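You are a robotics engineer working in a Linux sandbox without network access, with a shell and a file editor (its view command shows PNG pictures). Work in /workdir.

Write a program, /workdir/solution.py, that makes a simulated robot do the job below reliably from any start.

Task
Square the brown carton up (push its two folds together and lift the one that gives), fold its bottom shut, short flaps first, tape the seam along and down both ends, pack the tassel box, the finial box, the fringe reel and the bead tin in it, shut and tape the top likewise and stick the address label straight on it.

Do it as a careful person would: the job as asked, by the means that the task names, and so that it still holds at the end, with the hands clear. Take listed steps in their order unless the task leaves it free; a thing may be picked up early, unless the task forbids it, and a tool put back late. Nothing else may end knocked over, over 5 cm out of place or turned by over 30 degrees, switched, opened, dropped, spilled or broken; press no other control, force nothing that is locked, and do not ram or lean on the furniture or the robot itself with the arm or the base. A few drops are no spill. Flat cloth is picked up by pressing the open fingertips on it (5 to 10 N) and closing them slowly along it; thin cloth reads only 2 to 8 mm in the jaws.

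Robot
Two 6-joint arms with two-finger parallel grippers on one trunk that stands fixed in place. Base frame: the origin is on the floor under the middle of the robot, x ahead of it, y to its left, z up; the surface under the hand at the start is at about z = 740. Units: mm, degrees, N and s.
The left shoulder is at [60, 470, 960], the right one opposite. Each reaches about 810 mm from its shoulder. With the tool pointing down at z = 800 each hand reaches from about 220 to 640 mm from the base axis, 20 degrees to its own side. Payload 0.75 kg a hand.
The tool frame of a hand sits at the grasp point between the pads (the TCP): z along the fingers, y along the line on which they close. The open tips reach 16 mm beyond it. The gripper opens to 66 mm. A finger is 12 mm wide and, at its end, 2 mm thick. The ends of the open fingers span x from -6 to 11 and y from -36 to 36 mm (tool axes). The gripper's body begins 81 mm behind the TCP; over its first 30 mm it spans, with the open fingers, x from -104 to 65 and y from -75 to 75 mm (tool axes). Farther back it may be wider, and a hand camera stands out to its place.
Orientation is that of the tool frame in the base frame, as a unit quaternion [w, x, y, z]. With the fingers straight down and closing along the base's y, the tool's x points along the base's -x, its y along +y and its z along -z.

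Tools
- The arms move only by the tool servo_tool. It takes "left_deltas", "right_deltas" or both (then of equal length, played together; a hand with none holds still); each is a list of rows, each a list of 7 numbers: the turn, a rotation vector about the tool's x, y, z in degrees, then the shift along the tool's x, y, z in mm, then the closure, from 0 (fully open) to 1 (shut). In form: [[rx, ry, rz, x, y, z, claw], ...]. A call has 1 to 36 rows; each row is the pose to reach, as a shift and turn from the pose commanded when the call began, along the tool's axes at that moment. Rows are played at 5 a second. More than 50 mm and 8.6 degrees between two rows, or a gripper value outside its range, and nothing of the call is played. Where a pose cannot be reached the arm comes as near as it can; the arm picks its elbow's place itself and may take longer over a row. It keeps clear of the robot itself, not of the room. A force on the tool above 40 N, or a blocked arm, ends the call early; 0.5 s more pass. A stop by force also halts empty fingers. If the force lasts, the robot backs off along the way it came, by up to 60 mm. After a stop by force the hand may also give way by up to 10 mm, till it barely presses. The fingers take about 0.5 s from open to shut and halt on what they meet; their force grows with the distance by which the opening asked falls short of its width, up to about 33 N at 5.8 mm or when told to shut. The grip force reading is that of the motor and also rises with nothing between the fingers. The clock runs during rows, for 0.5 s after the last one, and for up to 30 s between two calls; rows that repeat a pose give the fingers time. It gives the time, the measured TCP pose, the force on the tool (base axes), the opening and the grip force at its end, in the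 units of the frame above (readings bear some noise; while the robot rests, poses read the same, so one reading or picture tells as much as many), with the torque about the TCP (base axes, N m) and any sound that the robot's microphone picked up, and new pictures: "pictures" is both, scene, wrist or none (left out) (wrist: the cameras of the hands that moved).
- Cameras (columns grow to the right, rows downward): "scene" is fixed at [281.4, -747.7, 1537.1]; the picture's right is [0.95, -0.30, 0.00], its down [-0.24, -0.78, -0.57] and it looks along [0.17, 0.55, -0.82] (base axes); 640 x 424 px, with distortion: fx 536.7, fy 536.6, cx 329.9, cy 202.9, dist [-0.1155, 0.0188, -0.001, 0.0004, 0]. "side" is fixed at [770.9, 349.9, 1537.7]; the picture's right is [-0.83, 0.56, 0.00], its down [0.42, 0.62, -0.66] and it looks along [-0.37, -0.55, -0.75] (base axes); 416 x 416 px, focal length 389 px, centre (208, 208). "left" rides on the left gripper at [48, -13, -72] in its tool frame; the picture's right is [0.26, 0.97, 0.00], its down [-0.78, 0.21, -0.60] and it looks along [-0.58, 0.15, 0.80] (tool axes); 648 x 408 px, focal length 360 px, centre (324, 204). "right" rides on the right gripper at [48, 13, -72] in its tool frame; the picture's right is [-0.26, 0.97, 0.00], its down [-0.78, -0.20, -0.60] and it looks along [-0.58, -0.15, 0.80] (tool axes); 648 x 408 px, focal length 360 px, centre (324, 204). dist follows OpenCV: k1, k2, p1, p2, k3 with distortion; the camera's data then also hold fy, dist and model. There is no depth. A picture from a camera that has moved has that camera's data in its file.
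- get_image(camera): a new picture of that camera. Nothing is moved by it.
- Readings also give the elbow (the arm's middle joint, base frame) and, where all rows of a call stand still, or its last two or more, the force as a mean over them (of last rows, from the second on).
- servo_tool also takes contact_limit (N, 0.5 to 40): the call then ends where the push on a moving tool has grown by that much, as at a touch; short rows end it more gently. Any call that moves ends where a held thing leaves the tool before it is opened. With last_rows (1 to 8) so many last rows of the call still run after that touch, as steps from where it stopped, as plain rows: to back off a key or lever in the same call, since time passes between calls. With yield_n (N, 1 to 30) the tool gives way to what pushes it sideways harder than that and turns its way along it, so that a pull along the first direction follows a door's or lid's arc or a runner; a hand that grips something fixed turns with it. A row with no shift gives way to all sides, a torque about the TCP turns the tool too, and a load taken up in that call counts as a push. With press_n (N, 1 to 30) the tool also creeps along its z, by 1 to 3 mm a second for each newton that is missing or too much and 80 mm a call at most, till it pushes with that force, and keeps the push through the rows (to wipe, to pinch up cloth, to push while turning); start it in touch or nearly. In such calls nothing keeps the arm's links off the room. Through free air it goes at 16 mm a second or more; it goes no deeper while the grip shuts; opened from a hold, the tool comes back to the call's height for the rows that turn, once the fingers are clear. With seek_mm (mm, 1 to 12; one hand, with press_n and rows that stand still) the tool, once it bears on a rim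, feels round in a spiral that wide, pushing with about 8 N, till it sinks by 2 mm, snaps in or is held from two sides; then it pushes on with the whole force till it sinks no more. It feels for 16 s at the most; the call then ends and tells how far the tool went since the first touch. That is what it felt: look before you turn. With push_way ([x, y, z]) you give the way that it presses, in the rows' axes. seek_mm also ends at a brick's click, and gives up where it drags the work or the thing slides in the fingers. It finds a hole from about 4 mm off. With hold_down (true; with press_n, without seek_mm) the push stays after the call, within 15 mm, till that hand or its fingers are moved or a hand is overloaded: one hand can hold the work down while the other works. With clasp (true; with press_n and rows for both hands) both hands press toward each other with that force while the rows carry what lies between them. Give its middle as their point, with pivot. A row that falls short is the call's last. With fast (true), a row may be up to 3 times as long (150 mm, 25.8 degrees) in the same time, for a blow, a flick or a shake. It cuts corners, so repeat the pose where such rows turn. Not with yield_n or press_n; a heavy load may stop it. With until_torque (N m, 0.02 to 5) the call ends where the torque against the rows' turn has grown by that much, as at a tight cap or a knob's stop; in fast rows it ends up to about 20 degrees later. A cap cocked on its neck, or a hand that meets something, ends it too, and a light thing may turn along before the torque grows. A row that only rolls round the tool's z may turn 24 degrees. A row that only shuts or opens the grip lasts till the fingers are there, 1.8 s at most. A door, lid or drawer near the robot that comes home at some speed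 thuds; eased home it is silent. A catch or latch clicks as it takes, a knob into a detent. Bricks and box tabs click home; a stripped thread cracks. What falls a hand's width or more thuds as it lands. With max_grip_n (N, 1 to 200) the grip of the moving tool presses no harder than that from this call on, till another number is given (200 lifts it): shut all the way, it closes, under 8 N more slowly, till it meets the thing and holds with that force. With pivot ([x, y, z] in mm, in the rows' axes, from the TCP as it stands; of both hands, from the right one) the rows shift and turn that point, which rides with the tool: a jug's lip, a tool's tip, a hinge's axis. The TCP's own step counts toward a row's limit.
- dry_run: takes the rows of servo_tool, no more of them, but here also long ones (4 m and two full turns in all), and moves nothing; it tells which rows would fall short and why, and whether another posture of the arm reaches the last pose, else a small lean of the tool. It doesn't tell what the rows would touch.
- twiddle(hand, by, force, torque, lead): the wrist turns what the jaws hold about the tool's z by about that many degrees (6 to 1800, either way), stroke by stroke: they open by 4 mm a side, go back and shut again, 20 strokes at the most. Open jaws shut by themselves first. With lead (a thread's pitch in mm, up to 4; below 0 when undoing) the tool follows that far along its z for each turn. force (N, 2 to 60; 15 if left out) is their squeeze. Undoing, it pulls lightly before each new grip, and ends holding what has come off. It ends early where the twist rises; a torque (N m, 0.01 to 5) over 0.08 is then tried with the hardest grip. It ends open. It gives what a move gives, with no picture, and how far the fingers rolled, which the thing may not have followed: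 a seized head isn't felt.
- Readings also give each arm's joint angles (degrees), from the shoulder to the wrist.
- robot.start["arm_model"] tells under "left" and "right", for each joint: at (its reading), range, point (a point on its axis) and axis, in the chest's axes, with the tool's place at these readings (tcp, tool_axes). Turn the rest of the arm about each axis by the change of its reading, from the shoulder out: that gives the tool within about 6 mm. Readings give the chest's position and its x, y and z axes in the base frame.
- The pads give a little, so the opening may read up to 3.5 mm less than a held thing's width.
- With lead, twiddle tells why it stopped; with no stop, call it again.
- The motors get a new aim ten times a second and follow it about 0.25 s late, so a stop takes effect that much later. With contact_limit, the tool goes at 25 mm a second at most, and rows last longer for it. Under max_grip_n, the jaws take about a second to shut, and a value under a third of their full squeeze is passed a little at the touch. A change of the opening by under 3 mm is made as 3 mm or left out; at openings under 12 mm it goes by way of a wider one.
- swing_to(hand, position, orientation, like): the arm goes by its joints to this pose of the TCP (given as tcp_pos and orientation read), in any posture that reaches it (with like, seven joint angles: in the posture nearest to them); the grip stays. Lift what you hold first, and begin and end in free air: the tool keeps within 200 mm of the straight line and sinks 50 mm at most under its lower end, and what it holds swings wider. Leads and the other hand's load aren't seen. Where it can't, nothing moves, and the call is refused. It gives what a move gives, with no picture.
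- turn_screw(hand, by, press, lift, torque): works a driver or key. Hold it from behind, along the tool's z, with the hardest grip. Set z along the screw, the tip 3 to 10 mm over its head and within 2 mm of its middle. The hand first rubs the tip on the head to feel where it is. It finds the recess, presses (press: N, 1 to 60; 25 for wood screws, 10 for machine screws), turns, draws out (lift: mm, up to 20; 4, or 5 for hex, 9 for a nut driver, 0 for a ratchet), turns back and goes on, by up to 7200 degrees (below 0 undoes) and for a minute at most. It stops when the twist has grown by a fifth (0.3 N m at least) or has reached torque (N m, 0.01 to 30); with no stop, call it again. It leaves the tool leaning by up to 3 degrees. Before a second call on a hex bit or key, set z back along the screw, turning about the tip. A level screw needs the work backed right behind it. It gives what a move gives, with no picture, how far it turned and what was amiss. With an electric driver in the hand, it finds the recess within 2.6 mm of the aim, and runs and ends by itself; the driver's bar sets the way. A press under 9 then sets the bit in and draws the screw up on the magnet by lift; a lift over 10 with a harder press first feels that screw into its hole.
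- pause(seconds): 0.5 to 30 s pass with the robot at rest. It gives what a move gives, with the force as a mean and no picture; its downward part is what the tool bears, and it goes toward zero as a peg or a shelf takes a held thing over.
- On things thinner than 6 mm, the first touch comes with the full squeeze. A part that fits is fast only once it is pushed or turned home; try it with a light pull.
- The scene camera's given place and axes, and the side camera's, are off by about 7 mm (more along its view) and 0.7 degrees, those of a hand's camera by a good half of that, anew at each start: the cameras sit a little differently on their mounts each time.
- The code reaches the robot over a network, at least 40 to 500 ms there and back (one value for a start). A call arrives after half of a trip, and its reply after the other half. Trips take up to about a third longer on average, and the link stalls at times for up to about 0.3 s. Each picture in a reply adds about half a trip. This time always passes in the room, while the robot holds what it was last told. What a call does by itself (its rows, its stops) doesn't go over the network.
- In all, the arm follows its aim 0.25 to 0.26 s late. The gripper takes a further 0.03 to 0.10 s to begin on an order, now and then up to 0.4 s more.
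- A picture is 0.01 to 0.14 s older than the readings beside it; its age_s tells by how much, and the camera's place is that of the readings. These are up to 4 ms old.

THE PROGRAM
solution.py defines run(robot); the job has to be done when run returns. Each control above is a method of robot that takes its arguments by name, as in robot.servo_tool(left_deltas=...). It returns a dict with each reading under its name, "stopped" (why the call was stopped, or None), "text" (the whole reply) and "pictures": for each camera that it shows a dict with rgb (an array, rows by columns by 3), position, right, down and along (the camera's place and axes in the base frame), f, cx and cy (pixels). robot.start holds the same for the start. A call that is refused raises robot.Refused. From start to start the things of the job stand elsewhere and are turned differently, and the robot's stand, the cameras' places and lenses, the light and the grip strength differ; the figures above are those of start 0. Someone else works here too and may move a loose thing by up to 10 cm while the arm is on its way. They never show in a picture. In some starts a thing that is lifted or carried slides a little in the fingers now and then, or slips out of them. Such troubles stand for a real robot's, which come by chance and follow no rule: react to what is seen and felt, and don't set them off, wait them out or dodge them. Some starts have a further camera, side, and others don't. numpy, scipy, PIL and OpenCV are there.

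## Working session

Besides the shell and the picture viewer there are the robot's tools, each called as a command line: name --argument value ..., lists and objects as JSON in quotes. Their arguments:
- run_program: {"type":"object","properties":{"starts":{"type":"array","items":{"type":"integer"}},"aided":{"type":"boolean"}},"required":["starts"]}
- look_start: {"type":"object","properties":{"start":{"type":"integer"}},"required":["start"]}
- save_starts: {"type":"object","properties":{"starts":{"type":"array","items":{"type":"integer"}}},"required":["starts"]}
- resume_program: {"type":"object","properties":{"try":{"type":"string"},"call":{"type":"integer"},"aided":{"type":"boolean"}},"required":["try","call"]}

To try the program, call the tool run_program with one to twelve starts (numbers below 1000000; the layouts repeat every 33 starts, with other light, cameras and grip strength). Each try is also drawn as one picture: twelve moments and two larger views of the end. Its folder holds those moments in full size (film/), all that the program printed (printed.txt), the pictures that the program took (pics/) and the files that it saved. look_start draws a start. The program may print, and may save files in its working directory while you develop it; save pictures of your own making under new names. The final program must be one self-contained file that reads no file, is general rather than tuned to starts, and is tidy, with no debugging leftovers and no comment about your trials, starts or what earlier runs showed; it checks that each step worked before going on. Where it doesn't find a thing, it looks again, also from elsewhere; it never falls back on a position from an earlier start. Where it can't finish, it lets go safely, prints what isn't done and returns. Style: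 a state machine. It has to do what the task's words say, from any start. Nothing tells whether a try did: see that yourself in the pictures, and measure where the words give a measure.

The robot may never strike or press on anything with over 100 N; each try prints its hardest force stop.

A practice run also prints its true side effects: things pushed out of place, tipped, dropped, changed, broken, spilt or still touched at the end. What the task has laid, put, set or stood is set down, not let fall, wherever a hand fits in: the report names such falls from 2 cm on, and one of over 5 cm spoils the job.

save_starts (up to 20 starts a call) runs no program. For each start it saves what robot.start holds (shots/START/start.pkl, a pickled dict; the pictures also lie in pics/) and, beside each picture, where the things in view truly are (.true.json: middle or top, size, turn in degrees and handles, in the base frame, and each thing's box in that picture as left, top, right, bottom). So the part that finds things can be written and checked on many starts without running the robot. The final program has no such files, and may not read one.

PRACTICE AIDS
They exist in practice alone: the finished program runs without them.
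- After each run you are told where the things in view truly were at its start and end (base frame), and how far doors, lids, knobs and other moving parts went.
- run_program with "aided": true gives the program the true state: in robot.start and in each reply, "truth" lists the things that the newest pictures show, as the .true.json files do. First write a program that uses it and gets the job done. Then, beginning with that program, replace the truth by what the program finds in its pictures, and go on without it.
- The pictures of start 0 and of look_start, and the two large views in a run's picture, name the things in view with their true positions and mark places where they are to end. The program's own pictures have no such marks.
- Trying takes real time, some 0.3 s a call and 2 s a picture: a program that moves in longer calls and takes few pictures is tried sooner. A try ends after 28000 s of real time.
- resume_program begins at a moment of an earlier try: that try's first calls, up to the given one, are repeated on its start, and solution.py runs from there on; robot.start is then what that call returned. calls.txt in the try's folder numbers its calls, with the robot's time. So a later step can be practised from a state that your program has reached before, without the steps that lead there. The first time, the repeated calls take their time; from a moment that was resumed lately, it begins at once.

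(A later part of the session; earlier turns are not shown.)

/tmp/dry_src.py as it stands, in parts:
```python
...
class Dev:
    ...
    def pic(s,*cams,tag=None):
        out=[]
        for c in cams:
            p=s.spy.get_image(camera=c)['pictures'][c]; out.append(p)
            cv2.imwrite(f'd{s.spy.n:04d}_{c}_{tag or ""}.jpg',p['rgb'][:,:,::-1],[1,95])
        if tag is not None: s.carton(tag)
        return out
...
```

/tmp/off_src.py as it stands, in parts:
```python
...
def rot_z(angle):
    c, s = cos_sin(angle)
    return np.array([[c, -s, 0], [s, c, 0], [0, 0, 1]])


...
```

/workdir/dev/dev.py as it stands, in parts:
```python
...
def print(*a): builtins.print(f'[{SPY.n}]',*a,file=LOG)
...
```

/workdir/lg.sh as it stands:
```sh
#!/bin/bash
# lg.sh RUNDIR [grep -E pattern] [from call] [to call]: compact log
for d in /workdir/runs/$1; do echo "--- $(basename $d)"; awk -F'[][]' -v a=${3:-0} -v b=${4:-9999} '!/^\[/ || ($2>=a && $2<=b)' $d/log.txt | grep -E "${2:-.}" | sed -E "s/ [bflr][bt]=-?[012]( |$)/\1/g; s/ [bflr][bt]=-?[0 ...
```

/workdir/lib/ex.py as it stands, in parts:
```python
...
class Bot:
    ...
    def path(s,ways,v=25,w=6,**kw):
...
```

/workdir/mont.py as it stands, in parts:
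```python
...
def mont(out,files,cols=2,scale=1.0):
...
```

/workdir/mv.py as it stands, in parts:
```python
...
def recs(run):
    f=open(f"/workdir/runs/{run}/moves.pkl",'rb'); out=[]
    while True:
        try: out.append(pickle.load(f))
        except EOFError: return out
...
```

View /workdir/runs/068_start18/film.png

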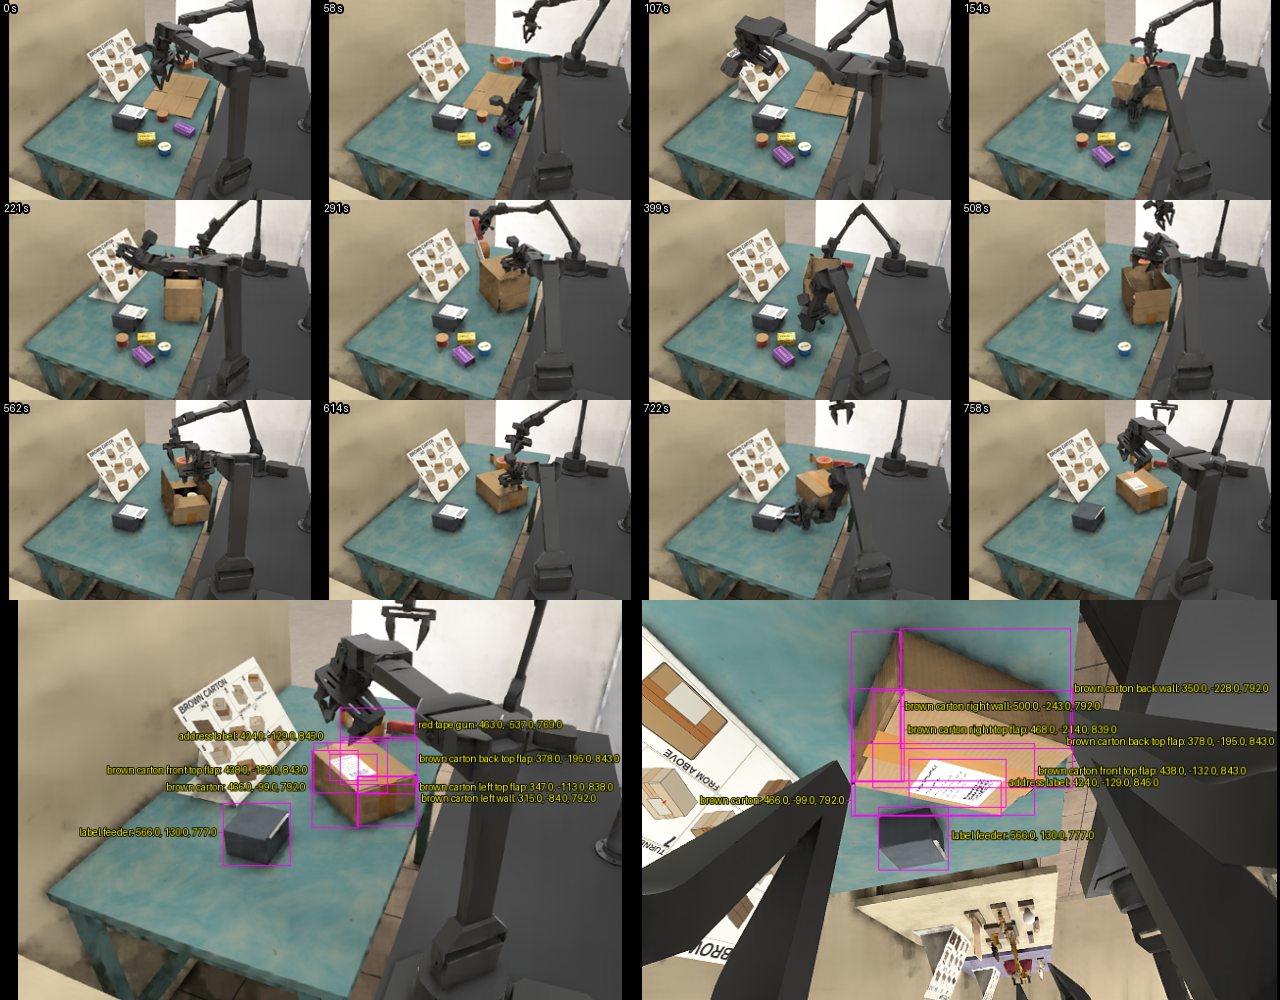

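```bash
cd /workdir && cat src/50_tape.py src/39_scene.py; cat mv.py
```

```text
# ---------------------------------------------------------------- the tape gun
# The gun's frame, as it lies on its side: x to the nose, z up.

ROLLER = vec(141.5, -50.5, 0)
ROLLER_RADIUS = 12.0
GUN_WEIGHT = 4.5
GUN_HEIGHT = 29.0  # of its frame over the table
WALL_PRESS = 6.0  # N, with which the tape takes on a wall
GUN_BALLS = np.array([(35, 10, 0, 56), (100, -25, 0, 36), (140, -50, 0, 26), (-90, -17, 0, 18), (-138, -17, 0, 18)])
HANDLE_HOLD, HANDLE_LEAN = (-34, -17, -15), 48.0  # the hand's body then lies on the handle, so that the nose cannot droop
HANDLE_WIDTH = 22.0


def gun_grip(arm, gun):
    """The hand's pose in the gun's frame and the joints for it, with the wrist bent the way that taping needs."""
    for twist in sorted(range(-12, 13, 2), key=abs):
        tracks = arm.postures([gun.shifted(GUN_HEIGHT * UP) @ tip_at(HANDLE_HOLD, aim(twist, HANDLE_LEAN, 180))])
        q = max((track[0] for track in tracks), key=lambda q: q[4])
        if q[4] > 15 and arm.room(q) > 2:
            return tip_at(HANDLE_HOLD, aim(0, HANDLE_LEAN, 180)), q
    raise Trouble("the tape gun is out of reach")


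def hover_over_gun(robot, gun):
    arm = robot.right
    _, q = gun_grip(arm, gun)
    robot.reach({"right": Way(arm.hover(q, 200), OPENING)})
    robot.go(arm, arm.hover(q, 130), arm.hover(q, 75), speed=120)
    return arm


def take_gun(robot, gun):
    """Takes the gun from under the right hand; gives the grip."""
    arm = robot.right
    grip, q = gun_grip(arm, gun)
    robot.go(arm, *(arm.hover(q, height) for height in (60, 25, 0)), speed=100)
    robot.set_gap(arm, 0, rows=5)
    if abs(arm.gap - HANDLE_WIDTH) > 5:
        let_go(robot, arm, OPENING)
        raise Trouble("the tape gun is not in the fingers")
    in_hand = grip.inverse()
    arm.held, arm.load, arm.point = HANDLE_WIDTH, (GUN_WEIGHT, in_hand((10, 0, 0))), in_hand(ROLLER)
    arm.carried = np.column_stack([in_hand(GUN_BALLS[:, :3]), GUN_BALLS[:, 3]])
    robot.go(arm, *(arm.hover(q, height) for height in (25, 60, 120, 250)), speed=120)
    return grip


def roller_way(seam, grip, x, z, tilt, normal=0.0, press=0.0, pull=0.0):
    """The roller's axis at x, z from the middle of the shut face, the handle `tilt` over the way it goes."""
    c, s = cos_sin(tilt)
    axes = np.array([[-c, -s, 0], [0, 0, 1], [-s, c, 0]])
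    gun = Pose(vec(x, -3, z + CARD / 2) - axes @ ROLLER, axes)
    c, s = cos_sin(normal)
    return Way(seam @ gun @ grip, push=seam.R @ (press * vec(c, 0, -s) + pull * vec(s, 0, c)))


def steady_way(seam, height, push=0.0, brace=0.0):
    """The left fingertips on the far long flap, out of the gun's way."""
    return Way(seam @ tip_at((75, -62, height + 7), aim(125, 48)), gap=20, push=seam.R @ vec(brace, 0, -push))


def tape_seam(robot, seam, grip):
    """One strip: up the right end, along the seam and down the left end, where lifting the gun cuts it.

    The gun twists in the fingers unless it pushes lengthwise, so it is turned in the air at each edge.
    """
    def roller(*spec):
        return roller_way(seam, grip, *spec)

    left, right = robot.left, robot.right
    wall, leg, top = LENGTH / 2 + CARD + ROLLER_RADIUS, -50, ROLLER_RADIUS
    robot.travel(right=[roller(-175, 90, 110), roller(-wall, leg, 132), roller(0, top, 80), roller(wall, leg, 28)])
    robot.go(right, roller(-165, 0, 125), roller(-150, leg, 132))
    holding = left.pose((0, 0, TIP))
    robot.move({"right": roller(-wall, leg, 132)}, {"right": roller(-wall, leg, 132, 0, WALL_PRESS), "rows": 4},
               {"right": roller(-wall, -34, 136, 0, WALL_PRESS)}, speed=30)
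    robot.go(right, roller(-wall, 0, 144, 0, WALL_PRESS), speed=30)
    robot.go(right, roller(-126, 14, 144, 0, 2.5), roller(-116, 26, 138), speed=30)
    along = seam.R[:, 0]
    seam = seam.shifted(along * 0.6 * np.clip((left.pose((0, 0, TIP)) - holding) @ along, -12, 12))
    robot.go(right, roller(-112, 27, 84), roller(-111, 23, 84))
    robot.move({"right": roller(-111, top, 84, 90, 6), "rows": 5}, {"rows": 2},
               {"right": roller(-10, top, 80, 90, 6, 0.5)}, speed=40)
    longer = (seam.inverse() @ right.pose @ grip.inverse())(ROLLER)[2] - top - CARD / 2
    grip = grip.shifted(vec(-np.clip(longer, -6, 6), 0, 0))
    robot.go(left, hold_way(seam, 30, ASTRIDE), steady_way(seam, 30), steady_way(seam, 0), speed=100)
    robot.move({"left": steady_way(seam, 0, 22), "rows": 3}, {"right": roller(110, top, 78, 90, 7, 0.5)},
               {"right": roller(128, 9, 78, 90, 7, 0.5)}, {"right": roller(146, 6, 78)}, speed=40)
    robot.go(right, roller(146, -4, 18))
    robot.move({"right": roller(wall, -4, 18), "rows": 2},
               {"right": roller(wall, -4, 18, 180, WALL_PRESS), "left": steady_way(seam, 0, 22, 2), "rows": 5}, {"rows": 2}, speed=30)
    robot.go(right, roller(wall, -34, 24, 180, WALL_PRESS), speed=30)
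    robot.move({"right": roller(wall, leg, 28, 180, WALL_PRESS)}, {"rows": 2}, speed=30)
    robot.move({"right": roller(148, leg + 5, 32), "left": steady_way(seam, 0, 10), "rows": 3},
               {"right": roller(168, -20, 45)}, {"right": roller(165, 45, 55)}, {"right": roller(90, 110, 70)},
               {"right": roller(-20, 140, 85), "left": steady_way(seam, 80)}, speed=120)


def return_gun(robot, gun):
    arm = robot.right
    _, q = gun_grip(arm, gun)
    robot.reach({"right": Way(arm.hover(q, 250))})
    robot.go(arm, *(arm.hover(q, height) for height in (120, 60, 25)), speed=120)
    robot.go(arm, arm.hover(q, 0), speed=30)
    let_go(robot, arm, OPENING)
    robot.go(arm, *(arm.hover(q, height) for height in (25, 60, 120, 200)), speed=120)


def tape_share(shots, seam):
    """Of the spots along the seam and down its ends that face a camera, the share where the strip shows, redder than the card."""
    def redness(shot, point, offsets):
        red, green, _ = np.median(shot.colours(shot.project(seam(vec(*point) + np.outer(offsets, (0, 1, 0))))), axis=0)
        return np.log((red + 0.01) / (green + 0.01))

    def shows(shot, point):
        strip = min(redness(shot, point, side * np.arange(3, 10)) for side in (-1, 1))
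        return strip > redness(shot, point, np.r_[-58:-42, 42:58]) + 0.035

    spots = [((x, 0, CARD), UP) for x in range(-110, 111, 10)]
    spots += [((side * (LENGTH / 2 + CARD), 0, -down), vec(side, 0, 0)) for side in (-1, 1) for down in (15, 25, 35)]
    votes = [[shows(shot, point) for shot in shots if unit(seam.inverse()(shot.camera().p) - point) @ normal > 0.15]
             for point, normal in spots]
    return sum(map(any, votes)) / max(sum(map(bool, votes)), 1)
class Scene:
    """The things as they were last seen; the robot keeps clear of them."""

    def __init__(self, robot):
        self.robot, self.things = robot, {}

    def __getitem__(self, name):
        return self.things[name]

    def note(self, name, thing):
        self.things[name] = thing
        self.robot.things[name] = Solid(thing.place, *map(thing.place.inverse(), thing.parts()))

    def forget(self, name):
        self.things.pop(name, None)
        self.robot.things.pop(name, None)

    def others(self, name):
        return [thing for other, thing in self.things.items() if other != name]

    def see(self, name, shots, looks=None):
        """Seeks a thing in these pictures, first where it should be; tells whether it is there."""
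        expected = self[name].values[:3] if name in self.things else None
        thing = locate(shots, looks or [LOOKS[name]], self.others(name), expected)
        if thing:
            self.note(name, thing)
        return thing is not None

    def search(self, name, looks=None):
        """Looks down on where a thing was last seen, then on one spot of the table after another; gives the pictures."""
        hands = HANDS[::-1] if name == "tape gun" else HANDS
        spots = [(hand, spot) for hand in hands for spot in LOOKOUTS[hand]]
        if name in self.things:
            spots.insert(0, (hands[0], self[name].values[:2]))
        for hand, spot in spots:
            arm = self.robot.arms[hand]
            if not arm.busy:
                shots = look_from(self.robot, **{hand: overview(self.robot, arm, spot)})
                if self.see(name, shots, looks):
                    return shots
        raise Trouble(f"the {name} is nowhere to be seen")

    def confirm(self, names):
        """Looks whether these things still lie where they were seen, and seeks those that do not."""
        robot, shots = self.robot, []
        for name in names:
            if name in self.things and not any(shot.shows(self[name].place.p) for shot in shots):
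                stand_by(robot, robot.right)
                shots += look_from(robot, left=overview(robot, robot.left, self[name].place.p))
            if not (shots and self.see(name, shots)):
                self.search(name)

    def approach(self, name, go_near):
        """Gives a thing's place once a last look shows it where `go_near`, which gives the hand it used, has gone."""
        if name not in self.things:
            self.search(name)
        for _ in range(5):
            before = self[name].place
            if not self.see(name, [snap(self.robot, go_near(before))]):
                self.search(name)
            elif before.apart(self[name].place)[0] < 10 and abs(wrap(before.yaw - self[name].place.yaw, 180)) < 10:
                return self[name].place
        raise Trouble(f"the {name} does not keep still")
# mv.py RUNDIR first last [hands]: the recorded moves
import sys,pickle,glob,numpy as np
np.set_printoptions(precision=0,suppress=True,linewidth=200)
def recs(run):
    f=open(f"/workdir/runs/{run}/moves.pkl",'rb'); out=[]
    while True:
        try: out.append(pickle.load(f))
        except EOFError: return out
I=lambda v:' '.join(f'{x:.0f}' for x in v)
if __name__=='__main__':
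    a,b=map(int,sys.argv[2:4]); H=sys.argv[4] if len(sys.argv)>4 else 'lr'
    for r in recs(sys.argv[1]):
        if r[0]=='move' and a<=r[1]<=b:
            print(r[1],r[2][-1][:9] if r[2] else '',*(f"| {h[0]} {I(d['tip'])} lag {I(d['lag'])} F {I(d['F'])} g{d['gap']:.1f}" for h,d in r[4].items() if h[0] in H))
```

```bash
cd /workdir && cat src/20_arms.py
```

```text
# ---------------------------------------------------------------- arms

UPPER_ARM = vec(60, 0, 300)
FOREARM = 300.0
HAND_LENGTH = 199.7
TIP = 16.0
OPENING = 66.0
JOINT_LOW = vec(-175, -104, 11.3, -175, -105, -175)
JOINT_HIGH = vec(175, 70, 178, 175, 126, 175)
STRAIGHT = 10.0  # degrees of wrist bend, under which its two rolls cannot be told apart
GIVE = vec(0.67, 0.162, 0.165, 0.9, 0.62, 2.6)  # degrees that a joint yields to one N m
DRAG = vec(0.22, 0.55, 0.40, 0.11, 0.07, 0.27)  # degrees that it trails by its friction
HAND_BALLS = np.array([(0, 0, -180, 42), (0, 0, -140, 42), (-45, 0, -108, 36), (-78, 0, -108, 36), (44, 0, -84, 34),
                       *((0, y, -96, 26) for y in (-58, -20, 20, 58))])  # x, y, z, radius
FINGER_BALLS = np.array([(0, 1, 10, 7), (0, 4, -10, 10), (0, 7, -35, 15), (0, 10, -62, 19)])
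MARGIN = 30.0  # kept from everything on the way through free air


class Way:
    """A waypoint of one hand; what is left out stays, except the push, which ends."""

    def __init__(self, pose=None, gap=None, push=(0, 0, 0)):
        self.pose, self.gap, self.push = pose, gap, vec(*push)


def tip_at(point, axes):
    """The TCP pose that has the fingertips at a point."""
    return Pose(vec(*point) - TIP * axes[:, 2], axes)


def finely(poses):
    """A path of poses, in steps short enough to follow the wrist by."""
    steps = poses[:1]
    for start, end in zip(poses, poses[1:]):
        count = int(np.max(np.divide(start.apart(end), (40, 8)))) + 1
        steps += [start.blend(end, (i + 1) / count) for i in range(count)]
    return steps


class Arm:
    """One arm: its kinematics, the errors of its readings and what it was last told."""

    def __init__(self, name):
        self.name = name
        self.side = 1 if name == "right" else -1
        self.shoulder = vec(60, -470 * self.side, 960)
        self.errors = np.zeros(15)  # joint zeros, base shift, camera shift, camera turn
        self.read = self.sent = self.goal = None
        self.astray = False  # the servo has fallen short, so that `sent` is not quite what it holds to
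        self.gap = self.gap_goal = OPENING
        self.force = np.zeros(3)
        self.push = np.zeros(3)
        self.trail = np.zeros(6)
        self.empty()

    def empty(self):
        self.held = 0.0  # the width of what the fingers hold
        self.load = (0.0, np.zeros(3))  # weight in N and its place in the tool's axes
        self.point = vec(0, 0, TIP)  # where the hand, or what it holds, pushes
        self.carried = np.zeros((0, 4))  # balls round what it holds

    def chain(self, q):
        """Joint axes, points on them and the TCP pose of the ideal arm."""
        s = self.side
        base = rot_z(s * q[0])
        elbow = self.shoulder + base @ rot_y(q[1]) @ UPPER_ARM
        fore = base @ rot_y(q[1] + q[2])
        wrist = elbow + FOREARM * fore[:, 2]
        rolled = fore @ rot_z(s * q[3])
        tool = rolled @ rot_y(q[4]) @ rot_z(s * q[5])
        axes = np.array([s * UP, base[:, 1], base[:, 1], s * fore[:, 2], rolled[:, 1], s * tool[:, 2]])
        points = np.array([self.shoulder, self.shoulder, elbow, wrist, wrist, wrist])
        return axes, points, Pose(wrist + HAND_LENGTH * tool[:, 2], tool)

    def forward(self, q):
        return self.chain(q)[2]

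    def inverse(self, pose, near=None):
        """Joint angles of the ideal arm; beyond its reach, those of the stretched arm."""
        s = self.side
        w = pose.p - HAND_LENGTH * pose.R[:, 2] - self.shoulder
        upper = np.linalg.norm(UPPER_ARM)
        kink = np.degrees(np.arctan2(UPPER_ARM[0], UPPER_ARM[2]))
        c = (w @ w - upper ** 2 - FOREARM ** 2) / (2 * upper * FOREARM)
        bend = np.arccos(np.clip(c, -1, 1))
        lift = np.arctan2(np.hypot(w[0], w[1]), w[2])
        lift -= np.arctan2(FOREARM * np.sin(bend), upper + FOREARM * np.cos(bend))
        yaw, q2, q3 = azimuth(w), np.degrees(lift) - kink, np.degrees(bend) + kink
        m = (rot_z(yaw) @ rot_y(q2 + q3)).T @ pose.R
        q4, q6 = azimuth(m[:, 2]), azimuth((-m[2, 0], m[2, 1]))
        q5 = np.degrees(np.arccos(np.clip(m[2, 2], -1, 1)))
        both = [vec(s * yaw, q2, q3, s * q4, q5, s * q6),
                vec(s * yaw, q2, q3, s * wrap(q4 + 180), -q5, s * wrap(q6 + 180))]
        if near is None:
            return min(both, key=lambda q: abs(q[3]))
        for q in both:
            q[[3, 5]] = near[[3, 5]] + wrap(q[[3, 5]] - near[[3, 5]])
        return min(both, key=lambda q: np.abs(q - near).sum())

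    def true_pose(self, q, errors=None):
        errors = self.errors if errors is None else errors
        return self.forward(q + errors[:6]).shifted(errors[6:9])

    def joints_for(self, pose, near=None):
        """The joint readings at which the tool truly has this pose."""
        zeros = self.errors[:6]
        return self.inverse(pose.shifted(-self.errors[6:9]), None if near is None else near + zeros) - zeros

    def room(self, q):
        """Degrees left to the nearest joint limit; not over 0 if the arm is stretched out."""
        return min((q + self.errors[:6] - JOINT_LOW).min(), (q - JOINT_LOW).min(), (JOINT_HIGH - q).min())

    def postures(self, poses):
        """For each way of holding the wrist, the joint angles along a path of poses."""
        plain = self.joints_for(poses[0])
        flipped = plain * vec(1, 1, 1, 1, -1, 1) + vec(0, 0, 0, 180, 0, 180)
        flipped[[3, 5]] = wrap(flipped[[3, 5]])
        tracks = []
        for q in (plain, flipped):
            track = []
            for pose in poses:
                q = self.joints_for(pose, q)
                track.append(q)
            tracks.append(np.array(track))
        return tracks

    def track_room(self, track):
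        """Degrees left to the limits along a track; a wrist that rolls fast counts as a limit."""
        jerk = np.abs(np.diff(track[:, 3], prepend=track[0, 3])).max()
        return min(min(self.room(q) for q in track), 60 - jerk)

    def best_track(self, poses):
        """The roomier posture; of two with room enough, the nearer."""
        return max(self.postures(poses), key=lambda t: min(self.track_room(t), 20) - np.abs(t[0] - self.goal).max() / 100)

    def hover(self, q, height):
        """Joint angles that have the fingertips higher up, with the wrist held as it is."""
        def miss(bends):
            tip = self.true_pose(np.r_[q[0], bends, q[3:]])((0, 0, TIP)) - target
            return [tip[2], tip @ heading(self.side * q[0]) / 2, (bends[1] - q[2]) / 10]

        if height <= 0:
            return q
        target = self.true_pose(q)((0, 0, TIP)) + height * UP
        return np.r_[q[0], least_squares(miss, q[1:3], bounds=((-100, min(25, q[2] - 1)), (90, 180))).x, q[3:]]

    def balls(self, q):
        """Middles and radii of balls that cover the forearm, the hand and what it holds."""
        _, points, tool = self.chain(q + self.errors[:6])
        finger = FINGER_BALLS + vec(0, self.gap_goal / 2, 0, 0)
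        hand = np.vstack([HAND_BALLS, finger, finger * vec(1, -1, 1, 1), self.carried])
        middles = np.vstack([np.linspace(points[2], points[3], 7), tool(hand[:, :3])]) + self.errors[6:9]
        return middles, np.r_[np.full(7, 38), hand[:, 3]]

    @property
    def pose(self):
        return self.true_pose(self.read)

    @property
    def aimed(self):
        return self.true_pose(self.goal)

    @property
    def busy(self):
        return self.held > 0 or self.push.any()

    @property
    def lag(self):
        """How far the point at which the hand pushes lies from where it was sent."""
        return self.pose(self.point) - self.aimed(self.point)

    def command_for(self, q, trail, push):
        """The pose to ask for, so that the soft joints come to q and press with the push."""
        axes, points, tool = self.chain(q)
        shoulder, elbow, wrist = points[1:4]
        loads = [(1, -7.85 * UP, shoulder + 0.65 * (elbow - shoulder)),
                 (2, -3.14 * UP, elbow + 0.35 * (wrist - elbow)),
                 (3, -3.92 * UP, elbow + 0.85 * (wrist - elbow)),
                 (4, -1.08 * UP, wrist + 45 * tool.R[:, 2]),
                 (5, -5.40 * UP, wrist + tool.R @ vec(-12, 0, 105)),
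                 (5, -self.load[0] * UP, tool(self.load[1])),
                 (5, -push, tool(self.point))]
        torque = np.zeros(6)
        for last, force, place in loads:
            torque[:last + 1] += np.sum(np.cross(place - points, force) * axes, axis=1)[:last + 1] / 1000
        return self.forward(q - GIVE * torque + DRAG * trail)


class Robot:
    """Moves the hands along true poses in the base frame."""

    def __init__(self, link):
        self.link = link
        self.arms = {name: Arm(name) for name in HANDS}
        self.left, self.right = self.arms["left"], self.arms["right"]
        self.things = {"table": Solid(Pose(TABLE * UP), block((500, 0, -100), (4000, 4000, 200))),
                       "platform": Solid(Pose(TABLE * UP), block((0, 0, 43), (372, 1400, 100))),
                       "leaflet": Solid(Pose((610, -230, TABLE), rot_y(38)), block((100, 0, 150), (200, 500, 300)))}
        self.note(link.start)
        for arm in self.arms.values():
            arm.goal = arm.read

    def other(self, arm):
        return self.right if arm is self.left else self.left

    def note(self, reply):
        for name, arm in self.arms.items():
            if name + "_tcp_pos" in reply:
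                arm.read = np.delete(vec(*reply[name + "_joint angles"]), 2)
                arm.gap, arm.force = reply[name + "_finger_gap"], vec(*reply[name + "_ft_force"])
        return reply

    def swing(self, arm, q):
        """Goes by the joints through free air; also settles what the commanded pose is."""
        pose = arm.command_for(q, np.zeros(6), np.zeros(3))
        try:
            reply = self.link.swing_to(hand=arm.name, position=pose.p.tolist(), orientation=to_quaternion(pose.R),
                                       like=np.insert(q, 2, 0).tolist())
        except self.link.Refused as why:
            raise Trouble(f"the {arm.name} arm cannot swing: {why}")
        self.note(reply)
        arm.sent, arm.goal, arm.trail, arm.push, arm.astray = pose, q, np.zeros(6), np.zeros(3), False
        if reply["stopped"]:
            self.halted()
            raise Trouble(reply["stopped"])

    def halted(self):
        """A stop leaves both hands commanded to stay where they are."""
        for arm in self.arms.values():
            arm.goal, arm.trail, arm.push = arm.read, np.zeros(6), np.zeros(3)
            arm.sent = arm.command_for(arm.read, arm.trail, arm.push)

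    def plan(self, legs, speed, spin):
        """Rows of (joints, gap, push) for each hand that the legs name."""
        arms = [arm for arm in self.arms.values() if any(arm.name in leg for leg in legs)]
        now = {arm.name: (arm.goal, arm.gap_goal, arm.push) for arm in arms}
        rows = []
        for leg in legs:
            count, ends = leg.get("rows", 1), {}
            for arm in arms:
                q, gap, push = now[arm.name]
                way = leg.get(arm.name, Way(push=push))
                start = arm.true_pose(q)
                target = start if way.pose is None else way.pose
                by_joints = not isinstance(target, Pose)
                if by_joints:
                    track = [arm.true_pose(q + t * (target - q)) for t in np.linspace(0, 1, 9)]
                    shift, angle = 8 * np.max([a.apart(b) for a, b in zip(track, track[1:])], axis=0)
                else:
                    shift, angle = start.apart(target)
                count = max(count, 5 * shift / leg.get("speed", speed), 5 * angle / leg.get("spin", spin))
                ends[arm.name] = (start, target, by_joints, gap if way.gap is None else way.gap, way.push)
            count = int(np.ceil(count - 1e-6))
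            begin = dict(now)
            for t in np.arange(1, count + 1) / count:
                for arm in arms:
                    start, target, by_joints, gap, push = ends[arm.name]
                    q0, gap0, push0 = begin[arm.name]
                    if by_joints:
                        q = q0 + t * (target - q0)
                    else:
                        q = arm.joints_for(start.blend(target, t, arm.point), now[arm.name][0])
                    if (q < JOINT_LOW - 4).any() or (q > JOINT_HIGH + 2).any():
                        raise Trouble(f"the {arm.name} arm cannot reach {np.round(arm.true_pose(q).p)}")
                    now[arm.name] = (q, gap0 + t * (gap - gap0), push0 + t * (push - push0))
                rows.append(dict(now))
        return arms, rows

    def commands(self, arms, rows):
        """The poses and gaps to ask for, in steps that one row of the servo can take."""
        steps, before = [], {arm.name: (arm.sent, arm.gap_goal) for arm in arms}
        for row in rows:
            after = {}
            for arm in arms:
                q, gap, push = row[arm.name]
                arm.trail = np.clip(arm.trail + (q - arm.goal) / (0.5 * DRAG), -1, 1)
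                arm.goal, arm.gap_goal, arm.push = q, gap, push
                after[arm.name] = (arm.command_for(q, arm.trail, push), gap)
            shift, angle = np.max([before[name][0].apart(after[name][0]) for name in after], axis=0)
            count = int(max(shift / 48, angle / 8.3)) + 1
            steps += [{name: (before[name][0].blend(pose, (i + 1) / count), gap) for name, (pose, gap) in after.items()}
                      for i in range(count)]
            before = after
        return steps

    def move(self, *legs, speed=200.0, spin=37.0, **options):
        """Plays legs of the form {hand: Way}; a Way holds a pose or joint angles."""
        arms, rows = self.plan(legs, speed, spin)
        steps = self.commands(arms, rows)
        for first in range(0, len(steps), 36):
            deltas = {}
            for arm in arms:
                origin = arm.sent.inverse()
                deltas[arm.name + "_deltas"] = lines = []
                for arm.sent, gap in (step[arm.name] for step in steps[first:first + 36]):
                    delta = origin @ arm.sent
                    lines.append([*rotvec_of(delta.R).tolist(), *delta.p.tolist(),
                                  float(np.clip(1 - gap / OPENING, 0, 1))])
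            reply = self.note(self.link.servo_tool(**deltas, **options))
            if reply["stopped"]:
                self.halted()
                for arm in arms:
                    arm.gap_goal = OPENING * (1 - deltas[arm.name + "_deltas"][-1][-1])
            for arm in arms:
                arm.astray |= f"{arm.name} hand out of reach" in reply["text"]
                if arm.gap < arm.held - 13:
                    arm.empty()
                    raise Slip(f"the {arm.name} hand has lost what it held")
            if reply["stopped"]:
                raise Trouble(reply["stopped"])

    def clearance(self, arm, q, other_q=None, leave_out=()):
        """The least gap from an arm to the things in the room and to the other arm, if its joints are given."""
        middles, radii = arm.balls(q)
        gaps = [solid.distance(middles) for name, solid in self.things.items() if name not in leave_out]
        if other_q is not None:
            theirs, their_radii = self.other(arm).balls(other_q)
            gaps.append((np.linalg.norm(middles[:, None] - theirs, axis=2) - their_radii).min(1))
        return (np.min(gaps, axis=0) - radii).min()

    def shortfall(self, routes):
        """By how much routes that are played together come too near to anything, except about their ends."""
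        tracks = {name: np.vstack([np.linspace(a, b, 8 + 24 * (i == 2)) for i, (a, b) in enumerate(zip(route, route[1:]))])
                  for name, route in routes.items()}
        worst = 0.0
        for name, track in tracks.items():
            arm, other = self.arms[name], HANDS[name == "left"]
            others = tracks.get(other, [self.arms[other].goal] * len(track))
            gaps = vec(*(self.clearance(arm, q, other_q) for q, other_q in zip(track, others)))
            places = np.array([arm.forward(q).p for q in track])
            needed = [np.interp(np.linalg.norm(places - places[end], axis=1), (130, 230), (min(gaps[end] - 5, MARGIN), MARGIN))
                      for end in (0, -1)]
            worst = max(worst, (np.minimum(*needed) - gaps).max())
        return worst

    def route(self, arm, end):
        """Joint angles on a way up, across and down that is no higher than need be."""
        routes = []
        for level in (TABLE, 830, 900, 980, 1060, 1140, 1220):
            rise, fall = (level - arm.true_pose(q)((0, 0, TIP))[2] for q in (arm.goal, end))
            route = [arm.goal, arm.hover(arm.goal, rise / 2), arm.hover(arm.goal, rise),
                     arm.hover(end, fall), arm.hover(end, fall / 2), end]
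            routes.append((self.shortfall({arm.name: route}), route))
            if routes[-1][0] == 0:
                break
        return min(routes, key=lambda pair: pair[0])[1]

    def travel(self, **paths):
        """Takes each hand through free air to the start of its path, in a posture that suits the whole path."""
        self.reach({name: Way(self.arms[name].best_track(finely([way.pose for way in path]))[0], path[0].gap)
                    for name, path in paths.items()})

    def reach(self, leg):
        """Goes to joint angles; the servo cannot pass a straight wrist, so that bit is swung."""
        routes = {name: self.route(self.arms[name], way.pose) for name, way in leg.items()}
        if len(routes) > 1 and self.shortfall(routes) > 5:
            for name in sorted(routes, key=lambda name: self.shortfall({name: routes[name]})):
                self.reach({name: leg[name]})
            return
        if self.shortfall(routes) > MARGIN - 5:
            raise Trouble(f"no free way for the {' and '.join(routes)} hand")
        legs = [{name: Way(route[i], leg[name].gap if i > 2 else None) for name, route in routes.items()
                 if i == 5 or (route[i] != route[i - 1]).any()} for i in range(1, 6)]
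        before, beyond = {}, {}
        for name, (_, _, start, end, _, _) in routes.items():
            if start[4] * end[4] < 0 or min(abs(start[4]), abs(end[4])) < STRAIGHT - 1:
                span = end[4] - start[4] or 1e-3
                first, last = np.clip(sorted((bend - start[4]) / span for bend in (-STRAIGHT, STRAIGHT)), 0, 1)
                beyond[name] = start + last * (end - start)
                before[name] = Way(start + first * (end - start), leg[name].gap)
        if beyond:
            self.move(*filter(None, legs[:2]), {**legs[2], **before})
            for name, q in beyond.items():
                self.swing(self.arms[name], q)
            legs = legs[2:]
        self.move(*filter(None, legs))
        for arm in (self.arms[name] for name in leg if self.arms[name].astray):
            self.swing(arm, arm.goal)

    def go(self, arm, *ways, **options):
        self.move(*({arm.name: way if isinstance(way, Way) else Way(way)} for way in ways), **options)

    def set_gap(self, arm, gap, rows=3, **options):
        self.move({arm.name: Way(gap=gap, push=arm.push)}, {"rows": rows}, **options)
```

```bash
cd /workdir && cat > dev/t1.py <<'E'
# t1.py RUN.. : tape passes, right-hand lag/turn in the seam's axes
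import sys; sys.path.insert(0,'/workdir'); from mv import *
from scipy.spatial.transform import Rotation as Ro
exec(''.join(open(f).read()+'\n' for f in sorted(glob.glob('/workdir/src/[12]*.py'))))
for run in sys.argv[1:]:
    run,*rng=run.split(':'); a,b=map(int,rng) if rng else (0,999)
    log=open(f'/workdir/runs/{run}/log.txt').read().split('\n'); heard={int(l[1:l.index(']')]):l.split('heard: ')[1].strip("']") for l in log if 'heard' in l}
    print('---',run); last=0
    for r in recs(run):
        if r[0]=='move' and a<=r[1]<=b and r[2] and r[2][-1]=='tape_seam':
            d=r[4]['right']; l=r[4]['left']; R=rot_z(-131)
            print(r[1],'L',r[3]%1000,'lag',I(R@d['lag']),'turn',I(R@d['turn']),'F',I(R@d['F']),'g%.1f'%d['gap'],'q',I(d['q']),'| l lag',I(R@l['lag']),' '.join(heard.get(k,'') for k in range(last+1 if last else r[1],r[1]+1)))
        if r[0]=='move': last=r[1]
E
python3 dev/t1.py 068_start18:100:160 068_start2:150:245 068_start21:130:165; ./lg.sh 068_start2 . 150 245
```

```text
--- 068_start18
131 L 523 lag -1 -0 -0 turn -0 -0 0 F 13 15 -16 g21.8 q -1 30 34 41 92 -27 | l lag -2 -11 2 
132 L 528 lag 1 1 0 turn 0 1 0 F -2 -2 -1 g21.8 q -7 38 61 56 82 -44 | l lag -2 -11 2 
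133 L 371 lag 3 0 -0 turn 0 0 0 F 8 11 -7 g22.0 q -6 39 60 58 84 -41 | l lag -2 -11 2 rip
134 L 528 lag 2 -0 -1 turn 0 0 0 F 11 13 -7 g22.0 q -8 45 51 62 91 -33 | l lag -1 -11 2 rip
135 L 528 lag -1 -1 -3 turn 0 -1 0 F -17 -15 -2 g22.0 q -6 36 57 60 88 -34 | l lag -1 -10 2 rip
136 L 528 lag 0 -2 -4 turn 0 -0 0 F -5 -14 2 g22.0 q 24 -1 86 12 53 -27 | l lag -1 -10 2 
137 L 378 lag 0 -2 2 turn -0 -0 -0 F 1 -8 6 g22.0 q 45 -7 94 -10 48 -0 | l lag -1 -10 2 rip, rip, rip
138 L 528 lag 1 -1 2 turn -0 -0 -0 F -1 -7 4 g22.0 q 45 -7 94 -10 48 -0 | l lag -2 -1 3 
139 L 383 lag -2 -0 -2 turn 0 0 0 F -7 9 -9 g22.0 q 72 1 87 -31 58 30 | l lag -2 -1 3 rip, rip, rip
140 L 528 lag 2 1 -3 turn 0 -0 0 F -16 10 -4 g21.8 q 99 44 60 -75 94 30 | l lag -2 -1 3 
141 L 386 lag -2 1 -2 turn 0 1 -0 F 19 -7 -7 g21.8 q 98 43 63 -76 94 31 | l lag -1 -1 2 rip
142 L 528 lag -3 0 2 turn 0 1 -0 F 20 -8 -6 g22.0 q 97 40 68 -72 90 36 | l lag -1 -1 3 rip
143 L 389 lag -3 1 2 turn 0 2 -0 F 20 -9 -6 g22.0 q 96 38 71 -70 87 39 | l lag -0 -1 3 rip
144 L 390 lag -1 -5 -1 turn -0 0 0 F 2 12 -17 g22.0 q 38 2 59 1 75 -9 | l lag -1 -1 -5 snap
--- 068_start2
174 L 523 lag 2 -1 -1 turn 0 0 0 F 3 4 -4 g21.8 q -2 42 14 46 103 -24 | l lag -2 -9 -1 
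175 L 528 lag -2 1 -1 turn 0 0 0 F 1 0 0 g21.8 q -8 47 45 59 91 -41 | l lag -2 -9 -1 
176 L 371 lag 5 0 1 turn 0 0 0 F 11 12 -6 g22.0 q -7 47 47 61 92 -38 | l lag -2 -9 -1 
177 L 528 lag 4 -0 -0 turn 0 0 1 F 15 14 -8 g22.0 q -8 56 30 67 100 -27 | l lag -2 -9 0 
178 L 528 lag 1 0 -4 turn 0 -1 0 F -19 -16 -2 g22.0 q -7 45 43 63 96 -31 | l lag -1 -9 -0 rip
179 L 528 lag 2 -1 -3 turn 1 -0 0 F -5 -13 0 g21.8 q 20 2 83 19 58 -35 | l lag -1 -9 -1 
180 L 378 lag -1 -0 -0 turn -0 0 -0 F -2 -9 5 g21.8 q 40 -6 94 -0 51 -11 | l lag -2 -9 -1 snap, rip
181 L 528 lag -1 -0 -0 turn -0 0 -0 F -1 -8 4 g21.8 q 40 -6 94 -1 50 -11 | l lag -0 -1 3 
182 L 383 lag 1 1 -2 turn 0 0 0 F -5 8 -9 g21.8 q 69 -2 91 -25 58 23 | l lag -0 -1 1 rip, rip, rip, rip
183 L 528 lag 0 1 -1 turn 0 -0 0 F -12 7 -4 g21.8 q 98 37 73 -72 93 32 | l lag -0 -1 1 
184 L 386 lag -3 0 -2 turn 0 1 -0 F 14 -5 -7 g21.8 q 97 36 76 -73 92 33 | l lag 1 -1 1 rip
185 L 528 lag -4 1 2 turn 0 2 -0 F 17 -7 -7 g22.0 q 96 34 79 -70 89 38 | l lag 1 -1 1 rip
186 L 389 lag -6 -0 1 turn 0 1 -0 F 15 -8 -7 g22.0 q 95 32 82 -68 85 40 | l lag 1 -1 0 rip
187 L 390 lag -2 1 -1 turn 0 0 -0 F 3 12 -14 g21.8 q 33 3 58 8 79 -16 | l lag -1 -1 -7 snap
220 L 523 lag 2 2 -2 turn 0 0 -0 F 12 12 -14 g21.7 q -2 23 45 43 89 -30 | l lag 2 2 -1 
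221 L 528 lag 0 0 1 turn 0 0 0 F -1 -1 -0 g21.7 q -9 35 68 60 82 -47 | l lag 2 2 -1 
222 L 371 lag 5 1 -0 turn 0 0 0 F 8 9 -6 g22.0 q -8 34 69 62 83 -44 | l lag 2 2 -1 
223 L 528 lag 3 1 0 turn 0 0 1 F 8 10 -5 g22.0 q -10 40 61 66 90 -38 | l lag 2 2 -1 
224 L 528 lag 0 -0 -2 turn 0 -1 -0 F -14 -11 -4 g21.8 q -8 31 66 63 87 -37 | l lag 2 2 -1 
225 L 528 lag 2 0 -3 turn 1 -0 0 F -5 -12 1 g21.7 q 24 -2 88 12 55 -24 | l lag 2 2 -1 
226 L 378 lag -0 1 2 turn -0 -0 -0 F -1 1 -1 g21.7 q 45 -6 94 -10 52 3 | l lag 2 2 -1 
227 L 528 lag 1 1 2 turn -0 0 -0 F -2 1 -1 g21.7 q 46 -6 94 -10 52 3 | l lag -0 -2 1 
228 L 383 lag 0 0 -2 turn 0 0 0 F -7 9 -10 g21.7 q 72 4 83 -29 63 31 | l lag 0 -2 1 
229 L 528 lag 2 3 -1 turn 0 -0 0 F -17 11 -4 g21.7 q 97 50 48 -72 100 22 | l lag 0 -2 1 
230 L 386 lag -1 1 -3 turn 1 1 0 F 18 -8 -7 g21.8 q 96 48 53 -72 99 24 | l lag 1 -2 1 
231 L 528 lag -4 1 1 turn 0 1 -0 F 21 -10 -6 g21.8 q 95 45 59 -69 95 30 | l lag 1 -2 1 
232 L 389 lag -5 2 -0 turn 1 1 -0 F 20 -10 -6 g22.0 q 94 42 63 -66 92 34 | l lag 1 -2 1 
233 L 390 lag -2 -0 -2 turn 0 0 -0 F 1 10 -15 g21.8 q 38 2 59 0 79 -6 | l lag -1 -1 -6 
--- 068_start21
148 L 523 lag 1 -1 1 turn -0 -0 -0 F 14 16 -17 g21.8 q -3 31 32 45 94 -24 | l lag -2 -9 1 
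149 L 528 lag -2 -0 1 turn 0 1 0 F -2 -2 -0 g21.8 q -8 40 57 59 85 -40 | l lag -2 -9 1 
150 L 371 lag 5 0 -0 turn 0 0 1 F 10 12 -6 g22.1 q -8 40 58 61 87 -38 | l lag -2 -9 1 
151 L 528 lag 3 1 1 turn 0 0 1 F 7 8 -6 g22.1 q -9 46 47 66 94 -30 | l lag -2 -9 1 
152 L 528 lag -1 -2 -4 turn 0 -1 -0 F -17 -14 -2 g22.1 q -8 37 55 63 90 -31 | l lag -2 -9 1 
153 L 528 lag 1 -2 -3 turn 0 -0 0 F -6 -13 1 g21.8 q 22 -2 87 17 54 -26 | l lag -2 -9 1 
154 L 378 lag -1 -1 2 turn -0 0 0 F -2 -9 6 g21.8 q 42 -8 95 -4 48 -1 | l lag -2 -9 2 
155 L 528 lag -1 -2 3 turn -0 0 0 F -1 -8 5 g21.8 q 42 -8 96 -4 48 -1 | l lag -1 -1 3 
156 L 383 lag -1 1 -3 turn 0 0 0 F -7 9 -9 g21.8 q 71 -1 90 -27 58 33 | l lag -1 -2 2 rip, rip, rip
157 L 528 lag 0 1 -1 turn 0 -0 -0 F -15 9 -5 g21.8 q 98 42 64 -71 95 34 | l lag -1 -2 2 
158 L 386 lag -3 -0 -1 turn 0 1 -0 F 17 -8 -6 g21.8 q 97 40 67 -72 94 36 | l lag -0 -2 2 rip
159 L 528 lag -5 1 2 turn 1 2 -0 F 19 -9 -6 g21.8 q 96 38 71 -69 91 40 | l lag -0 -2 2 rip
160 L 389 lag -5 -1 2 turn 0 1 -0 F 19 -8 -6 g22.1 q 95 36 75 -67 87 44 | l lag -0 -2 2 rip
161 L 390 lag -2 -1 -3 turn 0 0 -0 F 2 12 -17 g22.1 q 35 -0 61 5 76 -8 | l lag -0 -1 -5 snap
--- 068_start2
159 after fold_long_flaps: bottom 400 -172 138 bb=90 bt=-4 fb=90 ft=4 lb=92 lw=92 rb=90
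159 == tape bottom t=333
161 see carton NOT FOUND off None bottom 400 -172 138 bb=90 bt=-4 fb=90 ft=4 lb=92 lw=92 rb=90
161 VISION FAIL carton 399.7 -171.5 138. 90. 90.3 90.8 90.3 90.8
163 see carton NOT FOUND off None bottom 400 -172 138 bb=90 bt=-4 fb=90 ft=4 lb=92 lw=92 rb=90
163 VISION FAIL carton 399.7 -171.5 138. 90. 90.3 90.8 90.3 90.8
165 see carton NOT FOUND off None bottom 400 -172 138 bb=90 bt=-4 fb=90 ft=4 lb=92 lw=92 rb=90
165 VISION FAIL carton 399.7 -171.5 138. 90. 90.3 90.8 90.3 90.8
167 see carton 401.2 -175.2 138.1 88.1 90.2 90. 88.3 90. off -1. -0.5 0.3
167 is_shut True
167 see carton 401.3 -175.2 138.1 88.1 90.3 90. 88.6 90. off -0.9 -0.4 0.3
170 see tape gun 506.7 -568.6 -19. off 0.2 -1.4 -0.8 
178 ! tape_seam heard: rip
180 ! tape_seam heard: snap rip
182 ! tape_seam heard: rip rip rip rip
184 ! tape_seam heard: rip
185 ! tape_seam heard: rip
186 ! tape_seam heard: rip
187 ! tape_seam heard: snap
189 after tape_seam: bottom 402 -168 139 bb=90 fb=90 lb=91 lw=92 rb=90
189 == put_gun_back bottom t=407
195 == check_tape bottom t=426
198 see carton 405.3 -172. 138.8 87.3 86.3 90. 86. 90. off 0.3 -0.3 -0.
198 is_shut True
198 see carton 405.3 -172. 138.8 87.3 86.3 90. 86.2 90. off 0.3 -0.3 -0.
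198 tape_share 0.7931034482758621
204 after slide_carton: bottom 387 -160 132 bb=90 fb=90 lb=91 lw=92 rb=90
209 see carton 389. -162.3 131.9 88.5 90.1 89.9 87.8 90. off -0.8 0.6 0.1
211 == tape bottom t=458
213 see carton 389.5 -162. 132.2 88.2 90. 90. 90. 90. off -0.3 0.9 0.4
213 is_shut True
213 see carton 389.5 -162. 132.2 88.5 90. 90. 90. 90. off -0.3 0.9 0.4
216 see tape gun 508.8 -571.8 -19.9 off 0.3 -1.6 -0.7 
235 after tape_seam: bottom 387 -160 132 bb=90 fb=90 lb=91 lw=92 rb=90
235 == put_gun_back bottom t=522
241 == check_tape bottom t=542
244 see carton 389.8 -163.2 132. 87.2 87.3 89.9 85.9 90. off -0. -0.2 0.2
244 is_shut True
244 see carton 389.7 -163.2 132. 87.2 87.3 89.9 85.9 90. off -0.1 -0.2 0.2
244 tape_share 0.7931034482758621
```

```bash
cd /workdir && ls runs/068_start2 | head -8 | tr '\n' ' '; ls runs/068_start2/pics | sed -n '130,175p' | tr '\n' ' '; cat dev/x1.py; cat mont.py; grep -n "^18[0-9]\|^23[0-5]" runs/068_start2/calls.txt | cut -c1-150 | head -5
```

```text
calls.txt ck.txt ck0.pkl ck102.pkl ck114.pkl ck117.pkl ck124.pkl ck129.pkl 192_right.png 194_right.json 194_right.png 196_right.json 196_right.png 200_right.json 200_right.png 220_scene.json 220_scene.png 221_side.json 221_side.png 230_left.json 230_left.png 231_right.json 231_right.png 236_scene.json 236_scene.png 237_side.json 237_side.png 241_left.json 241_left.png 242_right.json 242_right.png 246_right.json 246_right.png 250_right.json 250_right.png 270_scene.json 270_scene.png 271_side.json 271_side.png 279_left.json 279_left.png 280_right.json 280_right.png 285_right.json 285_right.png 288_right.json 288_right.png 308_scene.json 308_scene.png 309_side.json 309_side.png 317_left.json 317_left.png 318_right.json def look_truth(side=False):
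    SPY.get_image(camera='scene')
    if side and CFG.get('side'): SPY.get_image(camera='side')
    return SPY.fresh()
def gun_err(robot,grip,tag):
    T=look_truth(); g=T.get('red tape gun'); P=robot.right.pose@grip.inverse()
    if not g: return print(tag,'gun not in view')
    d=P.R.T@(vec(*g['centre'])-P.p)
    print(tag,'gun off',d,'tilt',g.get('tilt'),'pred %.1f'%np.degrees(np.arccos(P.R[2,2])),'gap %.1f'%robot.right.gap,'lag',robot.right.lag,'Fz %.0f'%robot.right.force[2])
def exp_short(job):
    robot=job.robot; CFG['side']=True
    def tell(tag,side=False):
        T=look_truth(side); W=T.get('brown carton left wall') or T.get('brown carton right wall') or {}
        print(tag,say_carton(T),W.get('now'),T.get('brown carton left bottom flap',{}).get('now'),*(f'| {h[0]} lag {seam.R.T@m.lag} Fz {m.force[2]:.0f}' for h,m in robot.arms.items()))
    def both(angle, off=None, push=1.0, rack=0, wide=False):
        lean = np.interp(angle, (0, 57, 90, 170), (92, 35, 30, 1))
        gap = 60 if wide else np.interp(angle, (60, 120), (60, 20))
        off = np.interp(angle, (0, 60, 170), (0, 3, 4)) if off is None else off
        push *= np.interp(angle, (0, 25), (0, 6))
        return {"left": flap_way(seam, 180, angle, 50, aim(180+rack, lean), off, gap, push),
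                "right": flap_way(seam, 0, angle, 50, aim(rack, lean, 180), off, gap, push)}
    seam=seam_of(job.stance())
    above = {name: raised(way, 75) for name, way in both(0, 35).items()}
    down = [both(angle) for angle in (*range(0, 166, 15), 170)]
    robot.travel(**{name: [above[name], *(leg[name] for leg in down)] for name in HANDS})
    robot.move(both(0, 20)); robot.move(*down[:9],speed=50,spin=20); tell('120',True)
    robot.move(both(120,wide=True),speed=50); tell('wide')
    for rack in (3,6,10):
        robot.move(both(120,wide=True,rack=rack),speed=50); tell(f'rack {rack}')
        if robot.left.lag[2]<5: break
    robot.move(*(both(angle, push=0) for angle in range(105, 29, -15)), {name: raised(way, 80) for name, way in both(30).items()}, speed=90); tell('up')
    for h,arm in robot.arms.items(): pass
    look_from(robot, **{name: carton_view(robot, arm, seam.p) for name, arm in robot.arms.items()})
def exp_gun(job):
    global HANDLE_HOLD
    robot=job.robot; arm=robot.right
    gun=job.scene.approach("tape gun", lambda place: hover_over_gun(robot, place)); job.gun_home=job.scene['tape gun']
    G=gun.shifted(GUN_HEIGHT*UP)
    for x,lean in [(-36,36),(-36,40),(-36,44),(-42,44),(-42,48)]:
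        def w(z,push=0): return Way(G@tip_at((x,-17,z),aim(0,lean,180)),50,-push*UP)
        robot.go(arm,w(25),speed=60); out=[]
        for z in (-2,-8,-14,-20):
            robot.go(arm,w(z),speed=30); out.append(f'{z}: {G.inverse()(arm.pose((0,0,TIP)))[[0,2]]} F{arm.force[2]:.0f}')
        robot.go(arm,w(-20,5),speed=30); out.append(f'push: {G.inverse()(arm.pose((0,0,TIP)))[[0,2]]} F{arm.force[2]:.0f}')
        T=look_truth(True); print(x,lean,*out,T.get('red tape gun',{}).get('centre'),T.get('red tape gun',{}).get('tilt'))
        robot.go(arm,w(25),speed=60)
def experiment(job):
    CFG['side']=True
    (exp_gun if job.robot.left.busy else exp_short)(job)
import sys
from PIL import Image, ImageDraw
def mont(out,files,cols=2,scale=1.0):
    ims=[Image.open(f).convert('RGB') for f in files]
    ims=[i.resize((int(i.width*scale),int(i.height*scale)),Image.LANCZOS) for i in ims]
    w=max(i.width for i in ims);h=max(i.height for i in ims)
    rows=(len(ims)+cols-1)//cols
    W=Image.new('RGB',(w*cols,h*rows))
    d=ImageDraw.Draw(W)
    for k,i in enumerate(ims):
        W.paste(i,((k%cols)*w,(k//cols)*h)); d.text(((k%cols)*w+3,(k//cols)*h+3),'/'.join(files[k].split('/')[-3:]).replace('/pics','').replace('.png',''),fill=(255,255,0))
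    W.save(out)
if __name__=='__main__':
    mont(sys.argv[1],sys.argv[4:],int(sys.argv[2]),float(sys.argv[3]))
180:180 384.9 s servo_tool
181:181 388.0 s servo_tool
182:182 393.7 s servo_tool
183:183 396.1 s servo_tool
184:184 398.6 s servo_tool
```

```bash
cd /workdir && cat > pic.py <<'E'
# pic.py RUN call.. [-c cols] [-s scale]: montage of the pictures taken at these calls -> v/m.png
import sys,glob,re; from mont import mont
def files(run):
    calls=[int(l.split()[0]) for l in open(f'/workdir/runs/{run}/calls.txt') if 'get_image' in l]
    f=sorted((x for x in glob.glob(f'/workdir/runs/{run}/pics/*.png') if not x.split('/')[-1].startswith('000')),key=lambda x:int(x.split('/')[-1].split('_')[0]))
    return dict(zip(calls[-len(f):],f))
if __name__=='__main__':
    a=sys.argv[1:]; cols,sc=2,1.0; out=[]
    while a:
        x=a.pop(0)
        if x=='-c': cols=int(a.pop(0))
        elif x=='-s': sc=float(a.pop(0))
        elif 'start' in x: F=files(x)
        else: out.append(F[int(x)])
    mont('/workdir/v/m.png',out,cols,sc)
E
python3 -c "
from pic import *
F=files('068_start2'); print({k:v.split('/')[-1] for k,v in F.items() if 185<k<246})"; python3 pic.py 068_start2 197 198 243 244
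```

```text
{188: '220_scene.png', 189: '221_side.png', 197: '230_left.png', 198: '231_right.png', 203: '236_scene.png', 204: '237_side.png', 208: '241_left.png', 209: '242_right.png', 213: '246_right.png', 216: '250_right.png', 234: '270_scene.png', 235: '271_side.png', 243: '279_left.png', 244: '280_right.png'}
```

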